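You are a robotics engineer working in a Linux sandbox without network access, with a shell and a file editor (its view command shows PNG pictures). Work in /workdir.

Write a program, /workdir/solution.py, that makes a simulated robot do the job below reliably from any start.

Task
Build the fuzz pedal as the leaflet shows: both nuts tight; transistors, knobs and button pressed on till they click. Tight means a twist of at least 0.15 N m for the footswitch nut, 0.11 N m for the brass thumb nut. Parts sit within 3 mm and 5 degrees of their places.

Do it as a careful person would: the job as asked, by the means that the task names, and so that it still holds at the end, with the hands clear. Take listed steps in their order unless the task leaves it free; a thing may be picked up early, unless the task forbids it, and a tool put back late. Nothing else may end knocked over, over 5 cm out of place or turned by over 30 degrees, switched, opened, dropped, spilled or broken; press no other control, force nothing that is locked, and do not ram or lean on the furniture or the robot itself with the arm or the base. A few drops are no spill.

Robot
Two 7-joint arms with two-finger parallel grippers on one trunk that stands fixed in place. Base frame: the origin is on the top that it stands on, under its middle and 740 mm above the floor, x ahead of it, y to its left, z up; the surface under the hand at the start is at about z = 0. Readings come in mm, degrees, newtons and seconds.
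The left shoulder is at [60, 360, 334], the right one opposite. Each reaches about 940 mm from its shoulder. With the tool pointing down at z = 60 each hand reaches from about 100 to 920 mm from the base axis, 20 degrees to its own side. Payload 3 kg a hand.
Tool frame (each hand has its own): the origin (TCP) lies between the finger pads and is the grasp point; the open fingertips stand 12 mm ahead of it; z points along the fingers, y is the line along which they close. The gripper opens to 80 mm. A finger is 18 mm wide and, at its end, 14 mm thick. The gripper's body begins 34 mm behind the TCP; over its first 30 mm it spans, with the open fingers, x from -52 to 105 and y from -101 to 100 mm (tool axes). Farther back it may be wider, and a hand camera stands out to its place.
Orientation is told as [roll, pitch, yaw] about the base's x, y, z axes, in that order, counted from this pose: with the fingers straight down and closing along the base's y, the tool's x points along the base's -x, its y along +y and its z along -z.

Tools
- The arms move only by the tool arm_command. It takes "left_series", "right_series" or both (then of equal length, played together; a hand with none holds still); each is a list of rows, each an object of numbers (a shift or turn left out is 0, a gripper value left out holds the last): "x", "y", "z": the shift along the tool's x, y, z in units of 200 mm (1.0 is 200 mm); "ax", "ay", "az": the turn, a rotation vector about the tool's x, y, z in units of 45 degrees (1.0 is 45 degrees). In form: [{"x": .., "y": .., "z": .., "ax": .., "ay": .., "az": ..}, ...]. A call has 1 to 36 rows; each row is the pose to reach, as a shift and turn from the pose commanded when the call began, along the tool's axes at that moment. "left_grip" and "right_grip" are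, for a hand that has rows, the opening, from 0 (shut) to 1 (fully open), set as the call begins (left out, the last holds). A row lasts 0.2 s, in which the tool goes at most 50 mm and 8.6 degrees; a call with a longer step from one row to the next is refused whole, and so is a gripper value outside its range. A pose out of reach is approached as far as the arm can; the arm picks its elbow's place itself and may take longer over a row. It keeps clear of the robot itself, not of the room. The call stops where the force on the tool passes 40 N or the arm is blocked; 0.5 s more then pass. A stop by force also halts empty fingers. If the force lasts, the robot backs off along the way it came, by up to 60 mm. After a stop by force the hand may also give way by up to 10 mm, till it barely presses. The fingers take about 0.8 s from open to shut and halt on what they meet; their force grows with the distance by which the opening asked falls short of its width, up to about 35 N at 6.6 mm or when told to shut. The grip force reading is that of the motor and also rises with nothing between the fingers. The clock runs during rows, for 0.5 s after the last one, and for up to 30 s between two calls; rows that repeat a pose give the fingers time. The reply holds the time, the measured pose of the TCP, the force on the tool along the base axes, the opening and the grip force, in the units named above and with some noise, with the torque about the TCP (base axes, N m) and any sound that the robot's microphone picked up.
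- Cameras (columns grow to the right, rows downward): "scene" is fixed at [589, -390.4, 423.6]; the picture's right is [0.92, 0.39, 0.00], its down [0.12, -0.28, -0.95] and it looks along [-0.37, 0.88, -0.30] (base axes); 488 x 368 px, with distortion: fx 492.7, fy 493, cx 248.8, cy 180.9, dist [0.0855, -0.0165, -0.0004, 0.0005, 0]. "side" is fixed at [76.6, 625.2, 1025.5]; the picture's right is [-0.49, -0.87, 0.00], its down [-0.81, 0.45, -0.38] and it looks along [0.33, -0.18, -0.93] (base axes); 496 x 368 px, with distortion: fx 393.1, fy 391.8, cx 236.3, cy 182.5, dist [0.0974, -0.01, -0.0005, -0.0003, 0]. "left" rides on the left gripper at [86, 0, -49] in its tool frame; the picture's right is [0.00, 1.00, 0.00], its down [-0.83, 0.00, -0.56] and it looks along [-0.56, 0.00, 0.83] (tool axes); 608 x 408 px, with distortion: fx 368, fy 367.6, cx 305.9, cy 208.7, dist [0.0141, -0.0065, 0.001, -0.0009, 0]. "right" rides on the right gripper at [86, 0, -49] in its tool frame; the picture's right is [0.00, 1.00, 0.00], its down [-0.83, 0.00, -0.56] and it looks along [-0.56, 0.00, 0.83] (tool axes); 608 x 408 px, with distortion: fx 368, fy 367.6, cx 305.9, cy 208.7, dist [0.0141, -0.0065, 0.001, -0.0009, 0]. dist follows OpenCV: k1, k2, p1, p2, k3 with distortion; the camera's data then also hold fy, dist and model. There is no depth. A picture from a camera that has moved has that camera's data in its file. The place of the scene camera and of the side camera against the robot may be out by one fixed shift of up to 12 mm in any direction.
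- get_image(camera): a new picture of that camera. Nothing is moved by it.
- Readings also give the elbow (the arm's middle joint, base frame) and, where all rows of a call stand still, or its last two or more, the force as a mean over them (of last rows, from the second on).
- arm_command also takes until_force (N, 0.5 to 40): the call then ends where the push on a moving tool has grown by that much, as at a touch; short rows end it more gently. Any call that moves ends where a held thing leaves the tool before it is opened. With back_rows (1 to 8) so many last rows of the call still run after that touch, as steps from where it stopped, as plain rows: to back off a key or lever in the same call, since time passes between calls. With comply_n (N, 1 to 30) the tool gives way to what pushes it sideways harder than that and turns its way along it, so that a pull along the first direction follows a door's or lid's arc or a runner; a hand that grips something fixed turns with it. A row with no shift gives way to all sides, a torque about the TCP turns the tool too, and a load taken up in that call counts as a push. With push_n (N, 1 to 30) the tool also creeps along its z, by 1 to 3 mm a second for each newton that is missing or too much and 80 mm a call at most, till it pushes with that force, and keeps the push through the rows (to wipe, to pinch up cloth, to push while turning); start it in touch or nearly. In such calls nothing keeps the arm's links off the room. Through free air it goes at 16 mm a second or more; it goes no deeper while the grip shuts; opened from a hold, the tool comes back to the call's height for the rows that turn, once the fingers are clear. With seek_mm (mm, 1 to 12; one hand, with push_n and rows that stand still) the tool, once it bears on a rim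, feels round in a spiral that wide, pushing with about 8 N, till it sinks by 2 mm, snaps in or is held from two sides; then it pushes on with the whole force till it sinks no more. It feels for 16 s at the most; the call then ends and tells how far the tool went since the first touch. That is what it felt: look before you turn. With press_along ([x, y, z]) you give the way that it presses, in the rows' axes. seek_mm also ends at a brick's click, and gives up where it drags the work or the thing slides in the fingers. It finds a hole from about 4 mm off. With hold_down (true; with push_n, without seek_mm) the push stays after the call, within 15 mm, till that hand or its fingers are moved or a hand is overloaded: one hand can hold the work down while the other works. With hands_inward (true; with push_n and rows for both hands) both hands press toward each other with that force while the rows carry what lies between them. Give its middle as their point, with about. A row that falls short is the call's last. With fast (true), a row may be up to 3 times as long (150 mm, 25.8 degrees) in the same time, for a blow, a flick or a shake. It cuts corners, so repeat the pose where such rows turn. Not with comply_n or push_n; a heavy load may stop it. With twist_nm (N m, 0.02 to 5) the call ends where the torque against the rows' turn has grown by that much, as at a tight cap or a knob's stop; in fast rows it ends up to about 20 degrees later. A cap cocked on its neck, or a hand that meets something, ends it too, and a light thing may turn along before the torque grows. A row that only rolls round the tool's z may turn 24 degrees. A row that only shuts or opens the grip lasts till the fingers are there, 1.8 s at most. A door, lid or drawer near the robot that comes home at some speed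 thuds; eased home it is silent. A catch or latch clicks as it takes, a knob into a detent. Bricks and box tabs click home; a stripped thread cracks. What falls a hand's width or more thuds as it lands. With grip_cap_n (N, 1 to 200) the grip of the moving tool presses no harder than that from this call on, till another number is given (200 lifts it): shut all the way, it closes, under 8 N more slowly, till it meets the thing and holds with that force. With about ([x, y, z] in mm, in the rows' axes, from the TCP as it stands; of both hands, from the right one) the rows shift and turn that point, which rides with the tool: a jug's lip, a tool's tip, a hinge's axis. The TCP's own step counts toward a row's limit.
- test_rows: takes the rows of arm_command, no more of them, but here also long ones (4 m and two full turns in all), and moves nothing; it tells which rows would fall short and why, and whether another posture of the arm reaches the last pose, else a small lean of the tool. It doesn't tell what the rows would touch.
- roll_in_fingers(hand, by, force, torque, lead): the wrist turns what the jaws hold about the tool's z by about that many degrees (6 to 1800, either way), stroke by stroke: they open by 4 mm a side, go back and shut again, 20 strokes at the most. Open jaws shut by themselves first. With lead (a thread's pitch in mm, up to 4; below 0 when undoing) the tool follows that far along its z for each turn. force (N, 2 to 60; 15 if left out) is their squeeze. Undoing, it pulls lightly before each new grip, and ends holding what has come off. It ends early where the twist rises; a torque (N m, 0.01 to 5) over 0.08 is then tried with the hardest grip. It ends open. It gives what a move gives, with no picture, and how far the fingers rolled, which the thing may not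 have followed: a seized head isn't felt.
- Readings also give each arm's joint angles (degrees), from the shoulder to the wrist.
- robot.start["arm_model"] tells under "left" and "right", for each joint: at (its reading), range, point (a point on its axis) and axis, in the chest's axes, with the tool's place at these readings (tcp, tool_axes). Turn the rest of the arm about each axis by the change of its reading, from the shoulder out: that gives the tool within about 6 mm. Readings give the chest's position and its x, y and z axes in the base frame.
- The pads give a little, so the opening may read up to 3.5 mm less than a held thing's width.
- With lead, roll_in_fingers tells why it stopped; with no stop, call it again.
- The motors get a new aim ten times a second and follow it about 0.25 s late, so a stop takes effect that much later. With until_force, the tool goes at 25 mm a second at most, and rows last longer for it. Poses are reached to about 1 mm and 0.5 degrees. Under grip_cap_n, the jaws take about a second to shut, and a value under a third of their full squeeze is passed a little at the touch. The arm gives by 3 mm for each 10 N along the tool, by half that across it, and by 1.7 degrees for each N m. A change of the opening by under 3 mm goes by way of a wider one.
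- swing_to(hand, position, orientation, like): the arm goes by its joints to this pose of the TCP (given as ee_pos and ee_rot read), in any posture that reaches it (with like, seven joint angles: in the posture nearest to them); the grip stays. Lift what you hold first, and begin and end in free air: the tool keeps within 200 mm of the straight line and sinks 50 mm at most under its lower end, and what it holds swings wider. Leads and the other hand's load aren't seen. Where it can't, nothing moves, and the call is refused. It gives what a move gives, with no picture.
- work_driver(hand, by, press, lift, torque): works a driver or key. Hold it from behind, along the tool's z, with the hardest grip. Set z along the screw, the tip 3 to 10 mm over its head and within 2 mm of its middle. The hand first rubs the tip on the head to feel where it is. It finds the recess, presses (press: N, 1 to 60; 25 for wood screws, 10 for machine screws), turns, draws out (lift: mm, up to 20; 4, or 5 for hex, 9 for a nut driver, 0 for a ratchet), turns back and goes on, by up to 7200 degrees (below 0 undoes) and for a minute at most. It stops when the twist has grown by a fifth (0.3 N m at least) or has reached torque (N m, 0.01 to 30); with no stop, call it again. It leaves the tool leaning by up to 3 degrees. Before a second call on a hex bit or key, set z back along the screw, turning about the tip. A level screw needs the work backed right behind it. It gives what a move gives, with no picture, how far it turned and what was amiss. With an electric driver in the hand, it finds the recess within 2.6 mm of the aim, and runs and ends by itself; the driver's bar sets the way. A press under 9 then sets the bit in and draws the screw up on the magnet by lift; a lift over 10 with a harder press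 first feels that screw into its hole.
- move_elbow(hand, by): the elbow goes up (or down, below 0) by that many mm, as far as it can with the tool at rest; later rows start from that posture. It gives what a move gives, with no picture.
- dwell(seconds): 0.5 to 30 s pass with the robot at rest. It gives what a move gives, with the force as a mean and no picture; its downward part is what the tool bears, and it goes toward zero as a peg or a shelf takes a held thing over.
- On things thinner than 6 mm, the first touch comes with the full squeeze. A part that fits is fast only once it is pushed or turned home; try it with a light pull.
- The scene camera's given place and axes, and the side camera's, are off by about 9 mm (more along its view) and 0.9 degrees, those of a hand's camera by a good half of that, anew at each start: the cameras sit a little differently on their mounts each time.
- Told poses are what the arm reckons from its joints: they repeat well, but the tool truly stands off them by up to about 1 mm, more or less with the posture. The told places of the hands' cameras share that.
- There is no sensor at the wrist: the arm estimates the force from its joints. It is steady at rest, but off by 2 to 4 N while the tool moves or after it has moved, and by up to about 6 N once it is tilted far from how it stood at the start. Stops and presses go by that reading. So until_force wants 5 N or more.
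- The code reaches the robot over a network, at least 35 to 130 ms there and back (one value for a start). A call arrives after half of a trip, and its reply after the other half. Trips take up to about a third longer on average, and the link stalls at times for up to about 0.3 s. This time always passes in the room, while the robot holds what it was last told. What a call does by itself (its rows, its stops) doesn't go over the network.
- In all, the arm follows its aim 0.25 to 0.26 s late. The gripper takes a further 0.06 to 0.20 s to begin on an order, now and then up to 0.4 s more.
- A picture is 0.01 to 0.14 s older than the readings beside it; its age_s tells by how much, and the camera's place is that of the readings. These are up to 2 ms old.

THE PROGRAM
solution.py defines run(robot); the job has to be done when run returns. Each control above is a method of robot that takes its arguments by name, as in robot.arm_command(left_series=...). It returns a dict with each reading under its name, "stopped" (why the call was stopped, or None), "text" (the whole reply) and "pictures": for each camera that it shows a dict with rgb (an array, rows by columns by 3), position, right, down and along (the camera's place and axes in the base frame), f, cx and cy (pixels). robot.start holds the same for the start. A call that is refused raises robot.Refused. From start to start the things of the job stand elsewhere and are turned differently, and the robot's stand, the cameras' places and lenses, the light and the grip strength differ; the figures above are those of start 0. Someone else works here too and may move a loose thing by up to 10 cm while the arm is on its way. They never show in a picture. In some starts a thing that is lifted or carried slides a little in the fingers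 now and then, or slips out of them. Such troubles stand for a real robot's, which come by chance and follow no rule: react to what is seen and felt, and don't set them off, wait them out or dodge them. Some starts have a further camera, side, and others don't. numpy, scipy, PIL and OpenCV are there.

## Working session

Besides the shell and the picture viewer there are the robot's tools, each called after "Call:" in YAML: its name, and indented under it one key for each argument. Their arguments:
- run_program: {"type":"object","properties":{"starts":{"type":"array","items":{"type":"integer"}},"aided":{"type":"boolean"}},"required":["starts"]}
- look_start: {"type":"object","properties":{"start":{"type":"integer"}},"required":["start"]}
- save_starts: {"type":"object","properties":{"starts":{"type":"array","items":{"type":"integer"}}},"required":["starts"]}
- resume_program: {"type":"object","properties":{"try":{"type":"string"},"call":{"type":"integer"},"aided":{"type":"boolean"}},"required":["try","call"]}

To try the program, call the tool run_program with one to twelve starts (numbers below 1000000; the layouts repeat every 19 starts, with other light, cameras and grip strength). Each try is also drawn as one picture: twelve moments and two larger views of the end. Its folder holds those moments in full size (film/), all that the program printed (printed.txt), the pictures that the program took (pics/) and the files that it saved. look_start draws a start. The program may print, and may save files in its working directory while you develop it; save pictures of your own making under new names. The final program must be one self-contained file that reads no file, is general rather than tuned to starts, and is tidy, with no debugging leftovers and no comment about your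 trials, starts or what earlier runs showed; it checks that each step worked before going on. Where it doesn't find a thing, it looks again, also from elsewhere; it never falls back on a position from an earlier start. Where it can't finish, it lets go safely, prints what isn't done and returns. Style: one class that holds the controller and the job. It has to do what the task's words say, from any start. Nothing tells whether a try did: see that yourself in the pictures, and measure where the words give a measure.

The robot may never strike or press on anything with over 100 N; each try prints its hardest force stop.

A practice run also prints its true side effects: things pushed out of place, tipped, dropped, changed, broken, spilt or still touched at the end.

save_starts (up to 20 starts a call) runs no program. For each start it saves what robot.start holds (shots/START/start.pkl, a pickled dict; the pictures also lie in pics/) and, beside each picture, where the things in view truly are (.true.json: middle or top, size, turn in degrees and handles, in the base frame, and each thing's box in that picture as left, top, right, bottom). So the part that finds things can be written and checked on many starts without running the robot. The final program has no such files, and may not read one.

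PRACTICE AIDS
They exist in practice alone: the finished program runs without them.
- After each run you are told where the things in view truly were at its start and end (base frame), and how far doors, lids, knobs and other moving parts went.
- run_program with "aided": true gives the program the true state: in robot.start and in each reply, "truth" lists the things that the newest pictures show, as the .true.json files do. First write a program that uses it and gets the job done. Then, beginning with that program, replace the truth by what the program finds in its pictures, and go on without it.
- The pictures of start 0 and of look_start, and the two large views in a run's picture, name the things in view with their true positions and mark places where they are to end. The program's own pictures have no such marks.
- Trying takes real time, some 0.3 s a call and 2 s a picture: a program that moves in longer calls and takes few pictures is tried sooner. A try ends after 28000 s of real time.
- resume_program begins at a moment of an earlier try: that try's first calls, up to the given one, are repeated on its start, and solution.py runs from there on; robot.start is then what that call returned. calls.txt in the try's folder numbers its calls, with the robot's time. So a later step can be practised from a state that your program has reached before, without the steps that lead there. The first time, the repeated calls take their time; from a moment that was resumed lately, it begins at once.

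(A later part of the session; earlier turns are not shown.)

```bash
cd /workdir; cat src/40_find.py
```

```text
    # ---------------------------------------------------------------- finding

    def colours(self, view, points):
        """The picture's colours at the points, and which of the points are in it."""
        pixels = self.project(view, points.reshape(-1, 3))
        ahead = carry(inverse(view.tool @ view.arm.camera), points.reshape(-1, 3))[:, 2] > 20
        inside = self.framed(view, pixels, 1) & ahead
        columns, rows = np.round(pixels * inside[:, None]).astype(int).T
        return view.rgb[rows, columns].reshape(points.shape), inside.reshape(points.shape[:-1])

    def step_between(self, views, one, other, measure, full):
        """For each row of points, how much of it shows a step in a measure of colour from one side to the other."""
        total = 0
        for view in views:
            (first, seen), (second, seen_too) = self.colours(view, one), self.colours(view, other)
            total += (np.clip((measure(second) - measure(first)) / full, -1, 1) * seen * seen_too).mean(-1)
        return total

    def find_room(self, views):
        """Find the blue wall beside the table and the leaflet that stands on it."""
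        def blueness(rgb):
            return (rgb[..., 2] - rgb[..., 0]) / (rgb.sum(-1) + 30)

        def brightness(rgb):
            return np.log(rgb.sum(-1) + 20)

        ends = np.arange(480.0, 1100, 1.5)
        edge = np.stack(np.broadcast_arrays(np.arange(150.0, 620, 10), ends[:, None], 0), -1)
        steps = sum(self.step_between(views, edge - (0, gap, 0), edge + (0, gap, 0), blueness, 0.08) for gap in (2.5, 8, 30))
        self.wall = ends[steps.argmax()] + WALL_GAP

        def outline(inset):
            slope = np.array([np.sin(LEAFLET_LEAN), 0, np.cos(LEAFLET_LEAN)])
            return np.array([slope * inset + (0, across, 0) for across in np.linspace(-200, 200, 30)]
                            + [slope * up + (0, side * (210 - inset), 0) for side in BOTH for up in np.linspace(10, 280, 15)])

        best = (530, self.wall - 420, 0)
        for spans, pitch, inset in (((120, 200, 6), (8, 8, 3), 7), ((12, 16, 3), (2, 2, 1), 3)):
            axes = [np.arange(middle - span, middle + span + 0.1, step) for middle, span, step in zip(best, spans, pitch)]
            tries = np.stack(np.meshgrid(*axes), -1).reshape(-1, 3)
            poses = np.array([frame(yaw=yaw) for yaw in axes[2]])[np.searchsorted(axes[2], tries[:, 2])]
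            poses[:, :2, 3] = tries[:, :2]
            steps = self.step_between(views, carry(poses, outline(-inset)), carry(poses, outline(inset)), brightness, 0.3)
            best = tries[steps.argmax()]
        self.leaflet = frame(best[0] - 3, best[1], 0, best[2])
        self.trace('room', self.wall, best, steps.max())

    def look_round(self):
        """Raise the hands over all that stands on the table, then look for the wall and the leaflet."""
        left = self.arms[0]
        for arm in self.arms:
            self.move(arm, frame(z=max(0, 400 - arm.pose[2, 3])) @ arm.aim)
            if arm.pose[0, 3] > 560:
                self.move(arm, frame(560 - arm.pose[0, 3]) @ arm.aim)
        self.wall = max(self.wall, left.pose[1, 3] + 115)
        views = []
        for yaw in (0, 90):
            poses = [frame(x, y, z, yaw + turn) @ DOWN for x in (330, 380) for y in (250, 300) for z in (400, 440)
                     for turn in (-10, 0, 10)]
            if self.go(left, poses) is not None:
                views.append(self.look(left))
        self.find_room(views)
        return views

    @staticmethod
    def camera_pose(picture):
        pose = frame(*picture['position'])
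        pose[:3, :3] = Rotation.from_matrix(np.c_[picture['right'], picture['down'], picture['along']]).as_matrix()
        return pose

    def open_to(self, eye, spots):
        """Which spots on the table are not behind an arm's column, the mast or the leaflet."""
        rays = spots[:, None] + np.array([0.02, 0.06, 0.12, 0.2, 0.3, 0.45, 0.6, 0.8])[:, None] * (eye - spots)[:, None]
        gaps = [length(rays[..., :2] - arm.shoulder[:2]) - 70 for arm in self.arms]
        return np.min(gaps + [self.room_gap(rays)], (0, 2)) > 0

    def table_spots(self, middle=None, radius=np.inf, pitch=25):
        """Spots of the table where parts may lie, near a point if one is given."""
        spots = np.array([(x, y, 8.0) for x in np.arange(20, self.leaflet[0, 3] + 80, pitch)
                          for y in np.arange(self.wall - 30, self.wall - 720, -pitch)])
        near = True if middle is None else length(spots[:, :2] - middle[:2]) < radius
        return spots[(self.room_gap(spots) > 8) & near]

    def survey(self, spots, turn=0):
        """Take pictures till nearly all of the spots have been seen from two sides."""
        cells = np.unique(np.round(spots[:, :2] / 120), axis=0) * 120
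        choices = []
        for arm in self.arms:
            poses = [self.aimed(arm, np.r_[cell, 0], (0, -45, 310), yaw + turn, lean)
                     for cell in cells for yaw in range(0, 360, 45) for lean in (8, 26)]
            view = self.blank(arm)
            for cost, number, posture in self.options(arm, poses, margin=25):
                view.tool = poses[number]
                eye = (view.tool @ arm.camera)[:3, 3]
                pixels = self.project(view, spots)
                seen = self.framed(view, pixels * (1, 1.2), 22) & (length(spots - eye) < 1.5 * eye[2])
                seen[seen] = self.open_to(eye, spots[seen])
                sides = (eye - spots) / length(eye - spots)[:, None]
                choices.append(SimpleNamespace(arm=arm, posture=posture, cost=cost, seen=seen, sides=sides))
        taken, views = [], []
        while choices and len(views) < 16:
            def gain(choice):
                known = sum(old.seen * np.clip(length(old.sides - choice.sides) / 0.5, 0.2, 0.55) for old in taken) + 0 * choice.seen
                worth = (choice.seen * np.where(known == 0, 2, known < 0.6)).sum()
                idle = np.abs(choice.arm.q - choice.arm.parked).max() < 0.3
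                return worth / (4 + 0.5 * choice.cost + length(choice.posture - choice.arm.q) + 2 * idle) * (worth > 7)
            gains = [gain(choice) for choice in choices]
            if max(gains) == 0:
                break
            choice = choices.pop(int(np.argmax(gains)))
            if self.travel(choice.arm, choice.posture):
                taken.append(choice)
                views.append(self.look(choice.arm))
        self.trace('survey', len(views), [t.arm.name[0] for t in taken], np.bincount(sum(t.seen for t in taken)))
        return views

    @staticmethod
    def tints(view):
        """For each colour, how surely each pixel has it, judged against the grey of the table."""
        if view.tints is None:
            rgb = view.rgb + 4
            small = cv2.resize(view.rgb, None, fx=0.25, fy=0.25, interpolation=cv2.INTER_AREA).astype(np.uint8)
            around = cv2.resize(cv2.medianBlur(small, 21), rgb.shape[1::-1]).astype(np.float32) + 4
            cast = np.median(rgb[::8, ::8] / rgb[::8, ::8].mean(2, keepdims=True), (0, 1))
            red, green, blue = np.moveaxis(np.log(rgb / cast), -1, 0)
            ratio = np.log(rgb / around)
            level = ratio.mean(2)

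            def ramp(values, low, high):
                return np.clip((values - low) / (high - low), 0, 1)

            tints = {'red': ramp(red - green, 0.25, 0.5) * ramp(green - blue, 0.45, 0.25),
                     'yellow': ramp(green - blue, 0.3, 0.6) * ramp(red - green, -0.05, 0.08),
                     'green': ramp(green - red, 0.12, 0.3) * ramp(green - blue, 0, 0.1),
                     'blue': ramp(blue - red, 0.3, 0.6) * ramp(blue - green, 0.1, 0.25),
                     'dark': ramp(level, -0.15, -0.5), 'light': ramp(level, 0.05, 0.25),
                     'odd': ramp(np.abs(level) + 2 * np.ptp(ratio, axis=2), 0.1, 0.35)}
            tints.update({'plain': 1 - np.max([tints[name] for name in ('red', 'yellow', 'green', 'blue')], 0),
                          'table': 1 - tints['odd'], 'not dark': 1 - tints['dark'], 'not light': 1 - tints['light']})
            view.tints = {name: values.astype(np.float16) for name, values in tints.items()}
        return view.tints

    def tinted(self, view, colour, points):
        pixels = self.project(view, points)
        inside = self.framed(view, pixels, 1)
        columns, rows = np.moveaxis(np.round(pixels).astype(int) * inside[..., None], -1, 0)
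        return np.where(inside, self.tints(view)[colour][rows, columns], 0.5)

    def painted(self, view, kind, poses, least=0.0):
        """How well the picture has the colours of a kind of thing at each of the poses."""
        scores = np.ones(len(poses))
        for colour, patch in PAINT[kind]:
            points, live = self.edges([patch], step=max(patch[3] / 4, 4))[0], scores > least
            scores[live] *= 0.1 + 0.9 * self.tinted(view, colour, carry(poses[live], points)).mean(-1, dtype=float)
        return scores

    def proposals(self, view, kind, spots, height):
        """The poses near the spots at which the picture looks most like a kind of thing, with their scores."""
        colour, (_, x, y, radius, _, z, _) = PAINT[kind][0]
        turns = range(0, 360 // len(SYMMETRY[kind]), 6) if kind in SYMMETRY else (0,)
        steps = np.arange(-12, 12.1, 4 if kind in SYMMETRY else 2)
        points = (spots[:, None] * (1, 1, 0) + [(u, v, height) for u in steps for v in steps]).reshape(-1, 3)
        for u, v in ((radius, 0), (0, radius)):
            points = points[self.tinted(view, colour, points[:, None] + [(u, v, z), (-u, -v, z)]).max(1, initial=0) > 0.55]
        points = points[::len(points) * len(turns) // 30000 + 1]
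        poses = np.tile([frame(yaw=turn) @ frame(-x, -y) for turn in turns], (len(points), 1, 1))
        poses[:, :3, 3] += np.repeat(points, len(turns), 0)
        scores, found = self.painted(view, kind, poses, 0.2), []
        while len(found) < (3 if kind in SYMMETRY else 6) and scores.max(initial=0) > 0.2:
            found.append((scores.max(), poses[scores.argmax()]))
            scores[length(poses[:, :3, 3] - found[-1][1][:3, 3]) < 16] = 0
        return found

    def judge(self, thing, views):
        """Fit the thing in each view that shows it; gives how like it the pictures are, from 0 to 1."""
        results, known, label = [], thing.pose, 0.0
        middle = carry(known, np.array([[0, 0, 8.0]]))
        for view in views:
            eye = (view.tool @ view.arm.camera)[:3, 3]
            if not (self.framed(view, self.project(view, middle), 14)[0] and self.in_sight(view, middle, thing)[0]
                    and self.open_to(eye, middle)[0]):
                continue
            thing.pose = known
            self.search(view, thing, 6 if view.arm.calibrated else 14, SEARCH_TURNS.get(thing.kind, (0,)))
            share, count = self.fit([thing], [view], (3, 3, 0 if view.arm.calibrated else 8, 0, 0, 3), reaches=(3, 1.5, 1.5))
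            paint = self.painted(view, thing.kind, thing.pose[None])[0]
            results.append((share * np.sqrt(paint), (count + 1) / length(eye - middle[0]) ** 2, thing.pose))
            if thing.kind == 'battery':
                reds = self.colours(view, carry(thing.pose, np.array([LABEL, LABEL * (-1, -1, 1)])))[0][..., 0].sum(1)
                label += share * (reds[0] - reds[1]) / (reds.sum() + 1)
        if not results:
            return 0.0
        scores, weights, poses = zip(*results)
        best = poses[np.argmax(np.power(scores, 3) * weights)]
        thing.pose = frame(*best[:2, 3], known[2, 3], heading(best) + 180 * (label < 0))
        return np.average(scores, weights=np.multiply(weights, scores) + 1e-12) * len(scores) / (len(scores) + 0.3)

    def overlaps(self, thing):
        """Whether a known thing takes up the place of this one."""
        for other in self.known(thing):
            for one, two in ((thing, other), (other, thing)):
                form, _, _, a, b, _, _ = SHAPES[one.kind][0]
                local = (inverse(one.pose) @ two.pose)[:2, 3]
                if solid(*(np.abs(local) - (a, b))) < 4 if form == 'box' else length(local) < a + 4:
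                    return True
        return False

    def detect(self, things, views, spots):
        """Give a pose to those of the things that the views show near the spots."""
        shown = [spots[self.in_sight(view, spots) & self.open_to((view.tool @ view.arm.camera)[:3, 3], spots)]
                 for view in views]
        for kinds in (LARGE, ('battery', 'footswitch'), PAINT.keys() - SYMMETRY.keys()):
            candidates = []
            heights = {thing.kind: 0 if thing.seat is None else thing.seat[2, 3] for thing in things
                       if thing.kind in kinds and thing.pose is None}
            for kind, height in heights.items():
                found = [each for view, seen in zip(views, shown) for each in self.proposals(view, kind, seen, height)]
                tried = []
                for _, pose in sorted(found, key=lambda proposal: -proposal[0]):
                    candidate = SimpleNamespace(kind=kind, pose=pose)
                    if len(tried) < 10 and not self.overlaps(candidate) and all(
                            length(offset(pose, old) * (1, 1, 0, 0, 0, 0.5)) > 9 for old in tried):
                        tried.append(pose)
                        candidate.score = self.judge(candidate, views)
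                        candidates.append(candidate)
            for candidate in sorted(candidates, key=lambda candidate: -candidate.score):
                missing = [thing for thing in things if thing.kind == candidate.kind and thing.pose is None]
                if missing and candidate.score > 0.4 and not self.overlaps(candidate):
                    self.put(missing[0], candidate.pose)
                    self.trace('found', candidate.kind, candidate.score, candidate.pose[:3, 3], heading(candidate.pose))
            self.candidates = getattr(self, 'candidates', []) + candidates

    def known(self, but=None):
        """The things whose places are known and that are in no hand."""
        return [thing for thing in self.things if thing.pose is not None and thing is not but
                and all(thing is not arm.load for arm in self.arms)]

    def put(self, thing, pose):
        """Note a thing's place, and that of all that is built together with it."""
        thing.pose = pose
        if thing.seat is not None:
            for other in self.things:
                if other.seat is not None:
                    other.pose = pose @ inverse(thing.seat) @ other.seat

    def lose(self, thing, near=None):
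        """Forget where a thing is, with all that is built together with it."""
        near = thing.pose[:3, 3] if near is None else near
        for other in self.things:
            if other is thing or other.seat is not None and thing.seat is not None:
                other.pose, other.near = None, near

    def missing(self):
        """The parts to look for: the lost loose ones, and the topmost large one of a lost pedal."""
        lost = [thing for thing in self.things if thing.pose is None and thing.kind in HOLDS]
        built = [thing for kind in LARGE for thing in lost if thing.kind == kind and thing.seat is not None]
        return built[:1] + [thing for thing in lost if thing.seat is None]

    def find_all(self):
        """Look the whole table over, and calibrate the cameras on a large part."""
        views = self.look_round()
        spots = self.table_spots()
        close = self.survey(spots)
        self.detect([thing for thing in self.things if thing.kind in LARGE], close, spots)
        for arm in sorted(self.arms, key=lambda arm: arm is not close[-1].arm):
            if any(view.arm is arm for view in close):
                self.calibrate(arm)
        self.find_room([view for view in views + close if view.arm.calibrated] or views)
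        for thing in self.known():
            self.judge(thing, close)
            self.put(thing, thing.pose)
        self.detect(self.things, close, spots)

    def find_missing(self):
        """Look for lost parts, first round where they were and then all over the table."""
        for radius, turn in ((135, 0), (np.inf, 15), (np.inf, 30)):
            if self.missing():
                spots = np.unique(np.vstack([self.table_spots(thing.near, radius) for thing in self.missing()]), axis=0)
                views = self.survey(spots, turn)
                self.detect(self.missing() + [thing for thing in self.things if thing.kind not in HOLDS], views, spots)
        if self.missing():
            raise LookupError(f'the {self.missing()[0].kind} is nowhere to be seen')
```

```bash
cd /workdir; cat src/50_handle.py
```

```text
    # ---------------------------------------------------------------- handling

    def go(self, arm, poses):
        """Travel to the handiest of the tool poses; gives its number, or None."""
        for _, number, posture in self.options(arm, poses)[:3]:
            if self.travel(arm, posture):
                return number
        return None

    def can_move(self, arm, pose, margin=8.0):
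        posture = arm.q
        change = offset(arm.aim, pose)
        for share in (0.33, 0.67, 1):
            posture, reached = self.follow(arm, posture, arm.aim @ nudge(share * change))
            if not reached[0] or self.arm_gap(arm, posture)[0] < margin:
                return False
        return True

    @staticmethod
    def aimed(arm, target, spot, yaw, lean):
        """The tool pose, so turned and leant, from which the target lies at a spot of the camera's frame."""
        pose = frame(yaw=yaw) @ DOWN @ frame(pitch=lean)
        return frame(*(target - carry(pose @ arm.camera, np.array(spot, float)))) @ pose

    def calibration_poses(self, arm, thing, wanted):
        middle = carry(thing.pose, np.array([0, 0, 25.0 if thing.kind in LARGE else 10.0]))
        return [self.aimed(arm, middle, spot, yaw + turn, lean) for yaw, lean, spot in wanted for turn in (-25, 0, 25)]

    def calibrate(self, arm):
        """Find how the camera sits on the hand, from views of one part from several sides."""
        def merit(thing):
            reachable = {number // 3 for _, number, _ in self.options(arm, self.calibration_poses(arm, thing, CALIBRATION_VIEWS))}
            return (len(reachable) + 2 * (thing.kind == 'cover') + 2 * (thing.kind in LARGE)) * (len(reachable) >= 4)

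        merits = [(merit(thing), thing) for thing in self.known() if thing.kind in SYMMETRY]
        for _, thing in sorted((each for each in merits if each[0]), key=lambda each: -each[0]):
            known, views, guides, wanted = thing.pose, [], [], list(CALIBRATION_VIEWS)
            while wanted:
                number = self.go(arm, self.calibration_poses(arm, thing, wanted))
                if number is None:
                    break
                wanted.pop(number // 3)
                view = self.look(arm)
                self.search(view, thing, 28, (-4, 0, 4))
                share, count = self.fit([thing], [view], (8, 8, 8, 0.7, 0.7, 3), reaches=(10, 6, 4, 2.5, 1.5))
                if share > 0.65 and count > 80:
                    views.append(view)
                    guides.append(inverse(view.tool @ arm.camera) @ thing.pose)
                thing.pose = known
            if len(views) >= 4:
                camera = arm.camera
                self.fit([thing], views, (20, 20, 1, 0, 0, 5), (5, 5, 5, 1, 1, 1), (80, 20, 6), guides)
                share, _ = self.fit([thing], views, (2, 2, 1, 0, 0, 1), (2, 2, 2, 0.5, 0.5, 0.5))
                self.trace('calibrated', arm.name, thing.kind, len(views), share, offset(camera, arm.camera))
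                if share > 0.65:
                    self.put(thing, frame(*thing.pose[:2, 3], known[2, 3], heading(thing.pose)))
                    arm.calibrated = True
                    return
                arm.camera, thing.pose = camera, known

    def locate(self, thing, views, radius=0.0):
        """Measure a thing in close views, searching within the radius; a setback if it is not there."""
        known = thing.pose
        if radius:
            self.search(views[-1], thing, radius, SEARCH_TURNS.get(thing.kind, (0,)))
        share, count = self.fit([thing], views, (3, 3, 0.5, 0, 0, 3), reaches=(5, 3, 2, 1.5, 1.5))
        self.trace('locate', thing.kind, share, count, offset(known, thing.pose))
        if share < 0.45 or count < 20:
            self.lose(thing)
            raise RuntimeError(f'the {thing.kind} is not where it was')
        self.put(thing, thing.pose)

    def vantage(self, arm, pose, thing):
        """Of the tool poses beside this one, the one from which the thing shows best."""
        view = self.blank(arm)
        counts = []
        for back in (0, 35, 70, 105):
            view.tool = frame(*(-back * pose[:3, 0] * (1, 1, 0))) @ pose
            if self.can_move(arm, view.tool):
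                counts.append((len(self.outline(view, thing)[0]) * (1 - abs(back - 35) / 400), back, view.tool))
        return max(counts, key=lambda count: count[:2])[2] if counts else arm.aim

    def blank(self, arm):
        return self.make_view(arm, self.robot.start['pictures'][arm.name])

    @staticmethod
    def grips(kind, fetching=False):
        """The ways to hold a part: the tool's pose in its frame, the width between the pads, and a cost."""
        found = []
        for number, (x, y, tips, width, turns) in enumerate(HOLDS[kind][:None if fetching else 1]):
            for lean, ahead in LEANS[:None if fetching else 1]:
                tool = frame(ahead * np.sign(lean)) @ DOWN @ frame(pitch=lean)
                height = max(tips - carry(tool, np.array([(9, 0, 12), (-9, 0, 12)]))[:, 2].min(),
                             2.5 - carry(tool, HAND_CORNERS)[:, 2].min())
                found += [SimpleNamespace(pose=frame(x, y, height, turn) @ tool, width=width,
                                          cost=abs(lean) / 20 + ahead + 0.3 * number) for turn in turns]
        return found

    def stances(self, arm, thing, places, grips, play):
        """For each grip that allows it, the best way to hold the thing at one of the places."""
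        places = [place @ frame(yaw=turn) for place in places for turn in SYMMETRY.get(thing.kind, ANY_TURN)]
        poses, gaps = [], []
        for grip in grips:
            poses.append(np.array(places) @ grip.pose)
            gaps.append(np.min([self.hand_gap(above(poses[-1], rise), grip.width + play, thing)
                                for rise in ((0, 10, 25) if grip.pose[2, 2] > -0.99 else (0,))], 0))
        poses, gaps = np.vstack(poses), np.concatenate(gaps)
        free = np.flatnonzero(gaps > 0.7)
        found = [(cost + 6 / (gaps[free[i]] + 1), *divmod(free[i], len(places)), posture)
                 for cost, i, posture in self.options(arm, poses[free], HOVER)]
        return {number: SimpleNamespace(cost=cost, place=places[place], posture=posture)
                for cost, number, place, posture in sorted(found, key=lambda option: -option[0])}

    def plan(self, thing, places, fetching=False):
        """The cheapest way to take the thing and to put it at one of the places with the same grip."""
        plans = []
        for arm in self.arms:
            grips = self.grips(thing.kind, fetching)
            takes = self.stances(arm, thing, [thing.pose], grips, 10)
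            for number in sorted(takes, key=lambda number: takes[number].cost + grips[number].cost)[:3]:
                for put in self.stances(arm, thing, places, [grips[number]], 5).values():
                    idle = np.abs(arm.q - arm.parked).max() < 0.3
                    cost = grips[number].cost + takes[number].cost + put.cost + 1.5 * idle + 3 * (not arm.calibrated)
                    plans.append(SimpleNamespace(cost=cost, arm=arm, grip=grips[number], take=takes[number], put=put))
        return min(plans, key=lambda plan: plan.cost, default=None)

    def reach(self, arm, posture):
        if not self.travel(arm, posture):
            raise RuntimeError('the arm found no way')

    def in_hand(self, arm, view, spread):
        """Where the picture shows the held part, in the tool's frame."""
        thing = arm.load
        thing.pose = view.tool @ thing.grip
        share, count = self.fit([thing], [view], spread)
        self.trace('in hand', thing.kind, share, count, offset(thing.grip, inverse(view.tool) @ thing.pose), arm.gap)
        return inverse(view.tool) @ thing.pose

    def pick(self, thing, plan):
        arm, grip, width = plan.arm, plan.grip.pose, plan.grip.width
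        if not arm.calibrated:
            self.calibrate(arm)
        self.put(thing, plan.take.place)
        self.reach(arm, plan.take.posture)
        self.move(arm, self.vantage(arm, arm.aim, thing), opening=width + 10)
        views = [self.look(arm)]
        self.locate(thing, views, 12)
        if self.hand_gap([thing.pose @ grip], width + 10, thing)[0] < 0.2 or not self.can_move(arm, above(thing.pose @ grip, HOVER)):
            raise RuntimeError(f'there is no room for this grip on the {thing.kind}')
        top = max(solid[6] for solid in SHAPES[thing.kind])
        self.move(arm, above(thing.pose @ grip, HOVER))
        self.move(arm, above(thing.pose @ grip, top + 20 - grip[2, 3]))
        self.locate(thing, views + [self.look(arm)])
        self.move(arm, above(thing.pose @ grip, top + 18 - grip[2, 3]))
        self.move(arm, thing.pose @ grip, until_force=10)
        if length(offset(thing.pose @ grip, arm.pose)[:3]) > 2.5:
            raise RuntimeError(f'the fingers met something on the way to the {thing.kind}')
        self.move(arm, opening=0)
        self.trace('gripped', offset(thing.pose @ grip, arm.pose), arm.gap, arm.force)
        if not width - 3.5 < arm.gap < width + 1.5:
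            self.move(arm, opening=width + 10)
            self.lose(thing)
            raise RuntimeError(f'the fingers did not close on the {thing.kind}')
        thing.grip, thing.width, arm.load = inverse(arm.pose) @ thing.pose, arm.gap, thing
        thing.grip = self.in_hand(arm, self.look(arm), (1, 2, 0, 0, 0, 2))
        self.move(arm, above(arm.aim, HOVER))
        self.in_hand(arm, self.look(arm), (1, 1, 1, 1, 1, 1))

    def held(self, arm):
        return [SimpleNamespace(pose=inverse(arm.load.grip), width=arm.gap)]

    def approach(self, arm, host, step):
        """Bring the held part just over its seat on the host; gives the tool pose with the part home."""
        thing = arm.load
        stances = self.stances(arm, thing, [host.pose @ step.seat], self.held(arm), 5)
        if not stances:
            raise RuntimeError(f'the {thing.kind} cannot be fitted from this grip')
        hold = inverse(host.pose) @ stances[0].place @ inverse(thing.grip)
        self.reach(arm, stances[0].posture)
        self.move(arm, self.vantage(arm, arm.aim, host))
        views = [self.look(arm)]
        self.locate(host, views, 12)
        self.move(arm, frame(z=HOVER) @ host.pose @ hold)
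        self.move(arm, frame(z=step.entry + 5) @ host.pose @ hold)
        views.append(self.look(arm))
        self.in_hand(arm, views[-1], (1, 1, 1, 1, 1, 1))
        self.locate(host, views)
        home = host.pose @ hold
        self.settle(arm, frame(z=step.entry + 3) @ home)
        self.trace('over', offset(home, arm.pose))
        return home

    def release(self, arm):
        thing, arm.load = arm.load, None
        pose = arm.pose @ thing.grip
        self.put(thing, frame(*pose[:3, 3], heading(pose)))
        self.move(arm, opening=arm.gap + 5)
        self.move(arm, above(arm.aim, HOVER))

    def free_places(self, thing, near):
        """Places on the table with room for the thing and the fingers, the roomiest near a point first."""
        spots = np.array([(x, y, 20) for x in range(170, 460, 20) for y in range(int(self.wall) - 610, int(self.wall) - 120, 20)], float)
        points = np.vstack([carry(other.pose, self.cloud(other.kind, 8)) for other in self.known(thing)])
        room = np.minimum(length(spots[:, None, :2] - points[:, :2]).min(1), self.room_gap(spots) - 60)
        room -= length(self.cloud(thing.kind)[:, :2]).max()
        merit = np.minimum(room, 45) - 0.08 * length(spots[:, :2] - near[:2])
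        places = []
        for spot in spots[np.argsort(-merit)][np.sort(-merit) < np.inf]:
            if all(length(spot - place[:3, 3]) > 70 for place in places) and len(places) < 6:
                places.append(frame(*spot[:2]))
        return places

    def set_down(self, arm, stance):
        thing = arm.load
        self.reach(arm, stance.posture)
        home = stance.place @ inverse(thing.grip)
        self.move(arm, above(home, 10))
        self.move(arm, frame(z=-3) @ home, step=5, until_force=6)
        self.release(arm)
        self.put(thing, frame(*thing.pose[:2, 3], 0, heading(thing.pose)))

    def roll_room(self, arm, posture):
        """How far the tool can roll back and forth from a posture, in degrees."""
        pose, room = self.links(arm, posture)[0, 7], []
        for way in (-1, 1):
            turned, now = 0, posture
            while abs(turned) < 360:
                tool = pose @ frame(yaw=turned + 10 * way)
                now, reached = self.follow(arm, now, tool)
                if not reached[0] or np.abs(now[0, 6]) > 2.75 or self.arm_gap(arm, now)[0] < 12:
                    break
                turned += 10 * way
            room.append(turned)
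        return room
```

```bash
cd /workdir; cat src/60_job.py dev/dev0.py dev/full.py dev/mk.sh
```

```text
    # ---------------------------------------------------------------- the job

    def lower(self, arm, home, force):
        """Go straight down till home or a touch; gives how far short of home it ended, and whether a click came."""
        reply = self.move(arm, frame(z=home[2, 3] - arm.pose[2, 3] - 0.3 * force - 1.5) @ arm.aim, step=5, until_force=force)
        self.trace('down', force, offset(home, arm.pose), arm.force)
        return arm.pose[2, 3] - home[2, 3], 'snap' in reply['text'] or 'click' in reply['text']

    def feel_in(self, arm, home, step, forces):
        """Lower the held part into its seat, trying close by where it meets a rim."""
        for x, y in PECKS:
            if x or y:
                self.settle(arm, frame(z=short + 2.5) @ home @ frame(x, y))
            for force in forces:
                short, clicked = self.lower(arm, home, force)
                if clicked or short < 2:
                    return short, clicked
        raise RuntimeError(f'the {step.kind} did not go in')

    def lay(self, arm, home, step):
        self.feel_in(arm, home, step, (7,))
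        self.release(arm)

    def press(self, arm, home, step):
        short, clicked = self.feel_in(arm, home, step, (7, 13))
        for force in (13, 19, 26):
            if not clicked:
                short, clicked = self.lower(arm, home, force)
        if not clicked:
            raise RuntimeError(f'the {step.kind} did not click')
        self.release(arm)

    def screw(self, arm, home, step):
        """Run the held nut down its thread, stroke by stroke, till it is tight."""
        thing, width = arm.load, arm.gap
        self.move(arm, frame(z=home[2, 3] - arm.pose[2, 3] + 4) @ arm.aim, step=5)
        self.trace('on thread', offset(home, arm.pose), arm.force)
        back, forth = self.roll_room(arm, arm.q)
        self.roll(arm, back)
        thing.pose, arm.load = home @ thing.grip, None
        start, turned, stops = arm.aim, 0.0, 0
        while stops < 2 and turned < 3400:
            reply = self.roll(arm, forth - back, 0, twist_nm=TIGHT[step.kind] + 0.03)
            done = (offset(start, arm.pose)[5] + 20) % 360 - 20
            turned += max(done, 10)
            stops = stops + 1 if reply['stopped'] and done < 60 and turned > 1500 else 0
            self.trace('stroke', forth - back, done, turned, bool(reply['stopped']), arm.pose[2, 3] - home[2, 3], arm.twist, arm.gap)
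            self.roll(arm, -done, width + 6)
            self.move(arm, frame(z=-np.clip(turned / 360 - 1.5, 0, 4)) @ start)
        self.move(arm, above(arm.aim, HOVER))
        if stops < 2:
            raise RuntimeError(f'the {step.kind} did not get tight')

    def confirm(self, arm, thing, host, step):
        """See that the part sits in its seat, and count it as built in."""
        seat = min((host.pose @ step.seat @ frame(yaw=turn) for turn in SYMMETRY.get(thing.kind, ANY_TURN)),
                   key=lambda pose: abs(offset(pose, thing.pose)[5]))
        thing.pose = seat
        self.move(arm, self.vantage(arm, arm.aim, thing))
        share, count = self.fit([thing], [self.look(arm)], (1.5, 1.5, 1, 0, 0, 2))
        self.trace('confirm', thing.kind, share, count, offset(seat, thing.pose))
        if thing.kind not in LARGE:
            thing.pose = seat
        thing.pose = frame(*thing.pose[:2, 3], seat[2, 3], heading(thing.pose))
        thing.seat = host.seat @ inverse(host.pose) @ thing.pose

    def fetch(self, step, host):
        """Take a loose part for the step in a grip that allows to fit it; gives the arm."""
        loose = [thing for thing in self.things if thing.kind == step.kind and thing.seat is None]
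        for _ in range(3):
            plans = [(self.plan(thing, [host.pose @ step.seat]), thing) for thing in loose]
            plan, thing = min(plans, key=lambda each: each[0].cost if each[0] else np.inf)
            if plan:
                self.trace('plan', thing.kind, plan.arm.name, plan.cost)
                self.pick(thing, plan)
                return plan.arm
            plans = [(self.plan(thing, self.free_places(thing, host.pose[:3, 3]), True), thing) for thing in loose]
            plan, thing = min(plans, key=lambda each: each[0].cost if each[0] else np.inf)
            if not plan:
                break
            self.trace('relay', thing.kind, plan.arm.name, plan.cost)
            self.pick(thing, plan)
            self.set_down(plan.arm, plan.put)
        raise LookupError(f'the {step.kind} is out of reach')

    def recover(self):
        """Draw the hands up out of the work and put down what they hold."""
        for arm in self.arms:
            if arm.pose[2, 3] < 125:
                self.move(arm, above(arm.aim, 130 - arm.pose[2, 3]))
            if arm.load:
                places = self.free_places(arm.load, arm.pose[:3, 3])
                for stance in self.stances(arm, arm.load, places, self.held(arm), 5).values():
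                    self.set_down(arm, stance)

    def do_step(self, step):
        host = next(thing for thing in self.things if thing.kind == step.host)
        for attempt in range(6):
            self.whim = 1.5 * attempt
            try:
                if attempt:
                    self.recover()
                self.find_missing()
                arm = self.fetch(step, host)
                thing = arm.load
                getattr(self, step.way)(arm, self.approach(arm, host, step), step)
                self.confirm(arm, thing, host, step)
                return
            except RuntimeError as setback:
                self.trace('SETBACK', setback)
        raise LookupError(f'the {step.kind} could not be fitted')

    def build(self):
        todo = list(STEPS)
        try:
            self.find_all()
            while todo:
                self.trace('==== STEP', todo[0].kind)
                self.do_step(todo[0])
                todo.pop(0)
        except LookupError as reason:
            print(f'Not done: {", ".join(step.kind for step in todo)} ({reason}).')
            self.recover()
        for arm in self.arms:
            self.travel(arm, arm.parked)


import pickle,time
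np.set_printoptions(suppress=True, precision=2, linewidth=200)
KIND={'pedal base':'base','pedal battery':'battery','fuzz circuit board':'board','spacer':'spacer','footswitch':'footswitch','pedal cover':'cover','transistor':'transistor','pedal knob':'knob','footswitch nut':'footswitch nut','brass thumb nut':'thumb nut','footswitch button':'button'}
def fmt(w):
    if isinstance(w,(float,np.floating)): return f'{w:.2f}'
    if isinstance(w,SimpleNamespace): return getattr(w,'name',getattr(w,'kind','?'))
    return str(w)
class Dev(PedalBuilder):
    n=0; calls=0; now=0; reply={}
    def trace(self,*words):
        if words[0]=='swing':
            arm,end=words[1:]
            if np.abs(arm.q-end).max()<0.06: return
            words=('swing ended elsewhere',arm.name,np.degrees(end).round(),np.degrees(arm.q).round())
        with open('trace.txt','a') as f: print(f'[{self.now:.0f}s #{self.calls} p{self.n-1}]',*map(fmt,words),file=f)
    def log(self,*words):
        self.trace('LOG',*words)
    def call(self,control,**a):
        r=super().call(control,**a); self.calls+=1; self.now=r.get('t',0); self.reply=r
        if r['stopped'] and not ('changed by as much' in r['stopped'] or 'twist_nm' in a) or 'leant' in r['text'] or 'heard' in r['text'].lower() or 'click' in r['text'].lower() or 'thud' in r['text'].lower() or 'push_n' in a or control not in('arm_command','swing_to','dwell'):
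            self.trace('  >',control,{k:v for k,v in a.items() if 'series' not in k},r['stopped'] and ('TOUCH' if 'changed by as much' in r['stopped'] else r['stopped']),'|',' / '.join(l for l in r['text'].split('\n') if not l.startswith(('left_','right_','chest','t:','stopped in','left joints','right joints'))))
        return r
    def look(self,arm):
        r=self.robot.get_image(camera=arm.name); pic=r['pictures'][arm.name]; self.calls+=1; self.truth=r.get('truth')
        for t in self.truth or []:
            if arm.load and KIND.get(t['name'])==arm.load.kind and length(t['centre']-arm.pose[:3,3])<45:
                mid=carry(arm.pose@arm.load.grip,np.array([0,0,t['size'][2]/2-.3])); d=(t['centre']-mid)@arm.pose[:3,:3]
                self.trace('    true in hand',d.round(1),'tilt',t['tilt'],'yaw',round((t['yaw']+90-heading(arm.pose@arm.load.grip)+180)%360-180))
        d=dict(pic=pic,arm=arm.name,pose=arm.pose,gap=arm.gap,camera=arm.camera,truth=self.truth,things=[dict(vars(t)) for t in self.things],load=[t is arm.load for t in self.things])
        pickle.dump(d,open(f'shot_{self.n:03d}.pkl','wb')); self.n+=1
        return self.make_view(arm,pic)
    def save(self,name):
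        pickle.dump(dict(things=self.things,wall=self.wall,leaflet=self.leaflet,arms=[(a.camera,a.calibrated,a.load,a.aim) for a in self.arms]),open(f'state_{name}.pkl','wb')); self.trace('saved',name)
    def restore(self,f):
        d=pickle.load(open(f,'rb')); self.things=d['things']; self.wall=d['wall']; self.leaflet=d['leaflet']
        for a,s in zip(self.arms,d['arms']): a.camera,a.calibrated,a.load,a.aim=s
    def tell(self,kind):
        for t in self.reply.get('truth') or self.truth or []:
            if KIND.get(t['name'])==kind: print('    truth',kind,t['centre'],t['yaw']+90,t['tilt'],t['foot_top_z'])
    def from_shot(self,f):
        d=pickle.load(open(f,'rb')); self.things=[SimpleNamespace(**t) for t in d['things']]
        arm=self.arms[d['arm']=='right']; arm.camera=d['camera']; arm.calibrated=True
        for t,l in zip(self.things,d['load']):
            if l: arm.load=t
    def confirm(self,arm,thing,host,step):
        super().confirm(arm,thing,host,step)
        for t in self.truth or []:
            if KIND.get(t['name'])==thing.kind and length(t['centre'][:2]-thing.pose[:2,3])<12: self.trace('    true seat',thing.kind,(t['centre'][:2]-thing.pose[:2,3]).round(1),'foot',t['foot_top_z'][0],'want',thing.pose[2,3],'tilt',t['tilt'])
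        self.save(f'{self.calls}')

def run(robot):
    pickle.dump(robot.start,open('start.pkl','wb'))
    b=Dev(robot); t0=time.time()
    try: b.build()
    finally: print('setbacks',open('trace.txt').read().count('SETBACK'),'real',round(time.time()-t0))
#!/bin/bash
cd /workdir; cat src/*.py dev/dev0.py "$@" > solution.py; python3 -m py_compile solution.py && wc -l solution.py
```

```bash
cd /workdir; ls runs | tail -15; cut -c1-220 runs/032_start57/trace.txt | head -120
```

```text
029_start44
030_start45
031_start45
032_start57
032_start58
032_start59
032_start60
032_start61
032_start62
032_start63
032_start64
032_start68
032_start69
032_start70
032_start72
[13s #8 p1] room 852.50 [516.  570.5   1. ] 1.22
[28s #17 p5] swing ended elsewhere left [ -14.  -68.   62. -160.   59.   75.  -41.] [ -12.  -65.   60. -160.   57.   79.  -39.]
[42s #27 p9] swing ended elsewhere left [ 100.  -28.  -26. -159.  -36.  113.  -81.] [  96.  -27.  -22. -159.  -35.  114.  -82.]
[46s #31 p11] survey 10 ['l', 'l', 'l', 'l', 'l', 'l', 'l', 'l', 'l', 'l'] [  1  14 174 276  67]
[46s #31 p11] found cover 0.71 [397.53 706.09   0.  ] -0.30
[46s #31 p11] found base 0.70 [224.48 680.2    0.  ] -88.44
[46s #31 p11] found board 0.60 [266.57 396.5    0.  ] -140.94
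[50s #33 p11] swing ended elsewhere left [  49.    8.    7. -138.   11.  118.  -31.] [  54.    8.    2. -138.   11.  118.  -32.]
[56s #35 p12] swing ended elsewhere left [  51.   -3.  -10. -157.   44.  137.   -6.] [  45.   -3.   -4. -157.   45.  136.   -6.]
[112s #45 p16] swing ended elsewhere left [  87.   -5.  -16. -156.   -3.  151.    4.] [  81.   -5.  -10. -156.   -1.  151.    3.]
[116s #47 p17] swing ended elsewhere left [ 126.  -28.  -50. -167.  -57.  123.  -76.] [ 121.  -26.  -45. -167.  -54.  125.  -78.]
[120s #49 p18] swing refused it found no way there; nothing moved left [54.9, -47.7, 18.1, -165.9, 10.8, 115.9, -71.7] [-12.0, -70.1, 81.7, -164.7, 76.6, 107.0, -66.1]
[120s #49 p18] swing refused it found no way there; nothing moved left [54.9, -47.7, 18.1, -165.9, 10.8, 115.9, -71.7] [-3.5, -72.1, 80.6, -168.0, 77.0, 105.6, -36.1]
[120s #49 p18] swing refused it found no way there; nothing moved left [54.9, -47.7, 18.1, -165.9, 10.8, 115.9, -71.7] [7.3, -57.6, 75.3, -169.6, 69.4, 119.2, -1.1]
[120s #49 p18] calibrated left base 7 0.78 [ 1.55 -0.61  0.81  0.17 -0.16  0.4 ]
[120s #49 p18] room 848.00 [516. 568.   1.] 2.85
[120s #49 p18] found battery 0.75 [406.48 277.51   0.  ] 177.92
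[120s #49 p18] found footswitch 0.47 [212.64 313.48   0.  ] 35.42
[120s #49 p18] found transistor 0.89 [410.16 456.74   0.  ] -0.00
[120s #49 p18] found transistor 0.84 [295.13 225.71   0.  ] -0.00
[120s #49 p18] found footswitch nut 0.82 [408.54 571.77   0.  ] 0.00
[120s #49 p18] found spacer 0.81 [438.37 616.06   0.  ] -0.00
[120s #49 p18] found thumb nut 0.80 [357.7  553.88   0.  ] 0.00
[120s #49 p18] found spacer 0.78 [381.49 511.64   0.  ] -0.00
[120s #49 p18] found knob 0.76 [260.11 510.5    0.  ] 0.04
[120s #49 p18] found button 0.70 [170.6  531.77   0.  ] 0.00
[120s #49 p18] found knob 0.70 [211.39 529.4    0.  ] 0.10
[120s #49 p18] found guitar switch tip 0.63 [436.59 164.65   0.  ] 0.04
[120s #49 p18] found guitar knob 0.58 [365.39 165.56   0.  ] -0.05
[120s #49 p18] found guitar knob 0.57 [300.58 165.67   0.  ] -0.03
[120s #49 p18] found guitar knob 0.49 [235.38 164.8    0.  ] -0.01
[120s #49 p18] ==== STEP battery
[120s #49 p18] plan battery left 3.86
[142s #53 p19] locate battery 0.84 98 [-0.46 -0.91 -0.03 -0.   -0.    0.05]
[145s #56 p20] locate battery 0.72 196 [-0.05  0.15  0.07 -0.   -0.    0.6 ]
[149s #59 p20] gripped [ 0.03  0.26  0.14  0.    0.1  -0.23] 25.90 [ 0.7 -1.4  2.6]
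[149s #60 p20]     true in hand [ 0.  -0.2 -0.3] tilt 0 yaw -1
[149s #60 p21] in hand battery 0.78 49 [ 0.35 -0.26  0.   -0.   -0.   -0.46] 25.90
[151s #62 p21]     true in hand [-0.6 -0.5 -0.1] tilt 0 yaw 0
[151s #62 p22] in hand battery 0.62 47 [-0.49 -0.    0.35  0.02 -0.19  0.05] 25.90
[156s #64 p22] swing ended elsewhere left [ 128.   -6.  -74. -167.  -21.  164.  -62.] [ 130.   -7.  -76. -167.  -25.  164.  -58.]
[157s #66 p22]     true in hand [-0.6  0.4  0. ] tilt 0 yaw 0
[157s #66 p23] locate base 0.75 694 [-0.58  0.18  0.05 -0.    0.    0.15]
[161s #69 p23]     true in hand [-0.  -0.5  0.1] tilt 0 yaw 0
[161s #69 p24] in hand battery 0.61 43 [ 0.04  0.03  0.36 -0.01 -0.13 -0.04] 25.90
[161s #69 p24] locate base 0.59 1112 [ 0.04 -0.01  0.14 -0.   -0.   -0.07]
[162s #70 p24] over [ -0.32   0.08 -11.35   0.     0.1   -0.2 ]
[164s #71 p24] down 7 [-0.33 -0.12  0.05  0.1   0.1  -0.2 ] [ 0.1 -1.1  1.1]
[168s #75 p25] confirm battery 0.72 83 [ 0.09 -0.02  0.1   0.    0.    0.55]
[168s #75 p25]     true seat battery [0.  0.2] foot 6.00 want 6.19 tilt 0
[168s #75 p25] saved 75
[168s #75 p25] ==== STEP board
[168s #75 p25] relay board left 5.85
[172s #76 p25] swing ended elsewhere left [  85.   66.  -84. -148.   58.   81.  -80.] [  85.   62.  -84. -149.   56.   84.  -79.]
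[174s #78 p26] locate board 0.73 654 [-0.3  -0.6   0.15 -0.   -0.   -0.29]
[176s #81 p27] locate board 0.71 1178 [-0.08  0.25  0.15 -0.   -0.    0.33]
[181s #84 p27] gripped [ 0.15 -0.12  0.23 -0.19  0.   -0.01] 5.10 [1.  0.1 3.2]
[181s #85 p27]     true in hand [-0.4 -0.3 -0.3] tilt 0 yaw -1
[181s #85 p28] in hand board 0.68 411 [-0.11  0.52  0.   -0.   -0.   -0.35] 5.10
[182s #87 p28]     true in hand [-0.3  0.5 -0.4] tilt 0 yaw 0
[182s #87 p29] in hand board 0.75 413 [-0.05 -0.01 -0.2  -0.46 -0.18 -0.  ] 5.10
[187s #89 p29] swing ended elsewhere left [  72.   17.  -47. -156.    4.   95.  -83.] [  68.   16.  -44. -156.    4.   95.  -82.]
[197s #95 p29] plan board left 5.31
[201s #96 p29] swing refused it found no way there; nothing moved left [81.8, 24.9, -104.4, -134.7, 29.7, 124.3, 12.1] [129.7, 53.3, -85.6, -166.3, 84.1, 126.5, 101.9]
[201s #96 p29] SETBACK the arm found no way
[201s #96 p29] plan board left 5.69
[206s #99 p30] locate board 0.19 640 [ 0.82  1.03  0.01  0.   -0.   -0.97]
[206s #99 p30] SETBACK the board is not where it was
[216s #106 p33] survey 3 ['l', 'l', 'l'] [ 0  1 24 65]
[216s #106 p33] found board 0.61 [321.55 476.17   0.  ] -63.21
[216s #106 p33] plan board left 6.69
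[223s #108 p33] swing refused it found no way there; nothing moved left [81.8, 24.8, -104.4, -134.7, 29.6, 124.4, 12.1] [139.5, 16.6, -100.6, -171.5, 55.4, 160.1, 2.9]
[223s #108 p33] SETBACK the arm found no way
[223s #108 p33] plan board left 10.81
[223s #108 p33] swing refused it found no way there; nothing moved left [81.8, 24.8, -104.4, -134.7, 29.6, 124.4, 12.1] [139.5, 16.6, -100.6, -171.5, 55.4, 160.1, 2.9]
[223s #108 p33] SETBACK the arm found no way
[223s #108 p33] plan board left 10.44
[223s #108 p33] swing refused it found no way there; nothing moved left [81.8, 24.8, -104.4, -134.7, 29.6, 124.4, 12.1] [139.5, 16.6, -100.6, -171.5, 55.4, 160.1, 2.9]
[223s #108 p33] SETBACK the arm found no way
[223s #108 p33] plan board left 9.43
[223s #108 p33] swing refused it found no way there; nothing moved left [81.8, 24.8, -104.4, -134.7, 29.6, 124.4, 12.1] [139.5, 16.6, -100.6, -171.5, 55.4, 160.1, 2.9]
[223s #108 p33] SETBACK the arm found no way
```

```bash
cd /workdir; grep -h "swing refused" runs/0{29,30,31,32}_*/trace.txt runs/0{29,30,31,32}_*/printed.txt 2>/dev/null | sed 's/.*moved //' | sort | uniq -c | cut -c1-200 | head -50; echo; grep -v "ended elsewhere\|true in hand\|found\|in hand" runs/032_start64/trace.txt | cut -c1-170 | tail -50
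```

```text
      1 left [54.9, -47.7, 18.1, -165.9, 10.8, 115.9, -71.7] [-12.0, -70.1, 81.7, -164.7, 76.6, 107.0, -66.1]
      1 left [54.9, -47.7, 18.1, -165.9, 10.8, 115.9, -71.7] [-3.5, -72.1, 80.6, -168.0, 77.0, 105.6, -36.1]
      1 left [54.9, -47.7, 18.1, -165.9, 10.8, 115.9, -71.7] [7.3, -57.6, 75.3, -169.6, 69.4, 119.2, -1.1]
      4 left [81.8, 24.8, -104.4, -134.7, 29.6, 124.4, 12.1] [139.5, 16.6, -100.6, -171.5, 55.4, 160.1, 2.9]
      1 left [81.8, 24.9, -104.4, -134.7, 29.7, 124.3, 12.1] [129.7, 53.3, -85.6, -166.3, 84.1, 126.5, 101.9]

[246s #163 p54] down 7 [-1.09  0.3   0.39  0.1  -0.1  -0.18] [-2.6 -0.2  1.2]
[250s #167 p55] confirm transistor 0.76 38 [ 0.01  0.45 -0.02  0.    0.    0.  ]
[250s #167 p55]     true seat transistor [-0.8  0.3] foot 28.00 want 28.53 tilt 0
[250s #167 p55] saved 167
[250s #167 p55] ==== STEP spacer
[250s #167 p55] plan spacer right 1.54
[255s #170 p56] locate spacer 0.98 94 [ 0.17 -0.25  0.05 -0.   -0.    0.  ]
[258s #173 p57] locate spacer 0.91 188 [-0.03 -0.21  0.46  0.   -0.    0.  ]
[262s #176 p57] gripped [-0.53 -0.28  0.31  0.1   0.1   0.  ] 12.20 [-1.8 -2.8  1.1]
[268s #182 p60] locate base 0.92 319 [ 0.18  0.62 -0.25 -0.    0.    0.07]
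[271s #185 p61] locate base 0.91 611 [-0.06  0.01 -0.07  0.    0.    0.04]
[274s #187 p61] over [  0.57   0.01 -19.51  -0.1   -0.1   -0.  ]
[276s #188 p61] down 7 [-0.57  0.67 -0.11 -0.1  -0.   -0.  ] [-3.3 -1.7  2. ]
[280s #192 p62] confirm spacer 0.93 76 [-0.87 -0.12 -0.02 -0.   -0.    0.  ]
[280s #192 p62]     true seat spacer [-1.1 -0.4] foot 28.00 want 28.20 tilt 0
[280s #192 p62] saved 192
[280s #192 p62] ==== STEP spacer
[280s #192 p62] plan spacer right 3.09
[285s #195 p63] locate spacer 0.99 94 [-0.2  -0.25  0.06  0.   -0.    0.  ]
[288s #198 p64] locate spacer 0.62 188 [-0.02  0.02  0.03  0.   -0.    0.  ]
[292s #201 p64] gripped [ 0.17 -0.21 -0.51  0.    0.   -0.1 ] 12.20 [-1.1 -1.8  3.1]
[298s #207 p67] locate base 0.81 79 [-1.39 -0.33 -0.03 -0.    0.    0.02]
[302s #210 p68] locate base 0.72 173 [ 0.59 -0.03 -0.12 -0.    0.    0.07]
[303s #211 p68] over [ -0.01   0.2  -32.24   0.1   -0.2   -0.22]
[306s #212 p68] down 7 [-0.55  0.26  0.46  0.1  -0.2  -0.22] [-1.9 -2.4  1.7]
[309s #216 p69] confirm spacer 0.89 57 [ 0.26 -0.01  0.26 -0.    0.    0.  ]
[309s #216 p69]     true seat spacer [ 0.6 -0.1] foot 28.00 want 28.05 tilt 0
[309s #216 p69] saved 216
[309s #216 p69] ==== STEP footswitch
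[309s #216 p69] plan footswitch right 2.08
[313s #219 p70] locate footswitch 0.74 200 [ 0.41  0.05  0.05  0.   -0.   -0.97]
[316s #222 p71] locate footswitch 0.64 402 [-0.   -0.03  0.06  0.   -0.   -0.32]
[321s #225 p71] gripped [-0.41  0.13  0.01  0.    0.   -0.21] 19.40 [-1.3 -1.5  0.9]
[327s #231 p74] locate base 0.91 346 [ 0.91  0.24  0.03  0.    0.   -0.15]
[330s #234 p75] locate base 0.75 564 [ 0.    0.18 -0.1  -0.   -0.   -0.17]
[331s #235 p75] over [ -0.12   0.23 -10.37   0.1    0.1    0.11]
[333s #236 p75] down 7 [-0.29  0.49  0.13 -0.    0.    0.11] [-2.1 -2.   0.7]
[337s #240 p76] confirm footswitch 0.64 178 [ 0.54  0.17 -0.11  0.   -0.    0.16]
[337s #240 p76]     true seat footswitch [0.2 0.9] foot 18.00 want 18.34 tilt 0
[337s #240 p76] saved 240
[337s #240 p76] ==== STEP cover
[337s #240 p76] plan cover right 1.30
[343s #243 p77] locate cover 0.96 147 [-0.4   0.13  0.23 -0.   -0.    0.05]
[347s #246 p78] locate cover 0.92 256 [-0.03  0.1   0.08  0.   -0.   -0.06]
[352s #249 p78] gripped [-0.63  0.14 -0.68 -0.1   0.2  -0.08] 55.90 [-1.4 -2.8  1.2]
[361s #256 p81] locate base 0.00 0 [-11.76   1.64   0.    -0.     0.    -6.  ]
[361s #256 p81] SETBACK the base is not where it was
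[373s #266 p83] survey 2 ['r', 'r'] [ 0  0 90]
[441s #305 p98] survey 15 ['r', 'r', 'r', 'r', 'r', 'r', 'r', 'l', 'l', 'l', 'r', 'r', 'r', 'r', 'l'] [  0  13  35 100 112 154 101  20   8]
[513s #346 p114] survey 16 ['l', 'l', 'l', 'l', 'l', 'l', 'l', 'l', 'l', 'l', 'l', 'r', 'l', 'l', 'r', 'r'] [  0   8  65 101 135 102  71  48  13]
```

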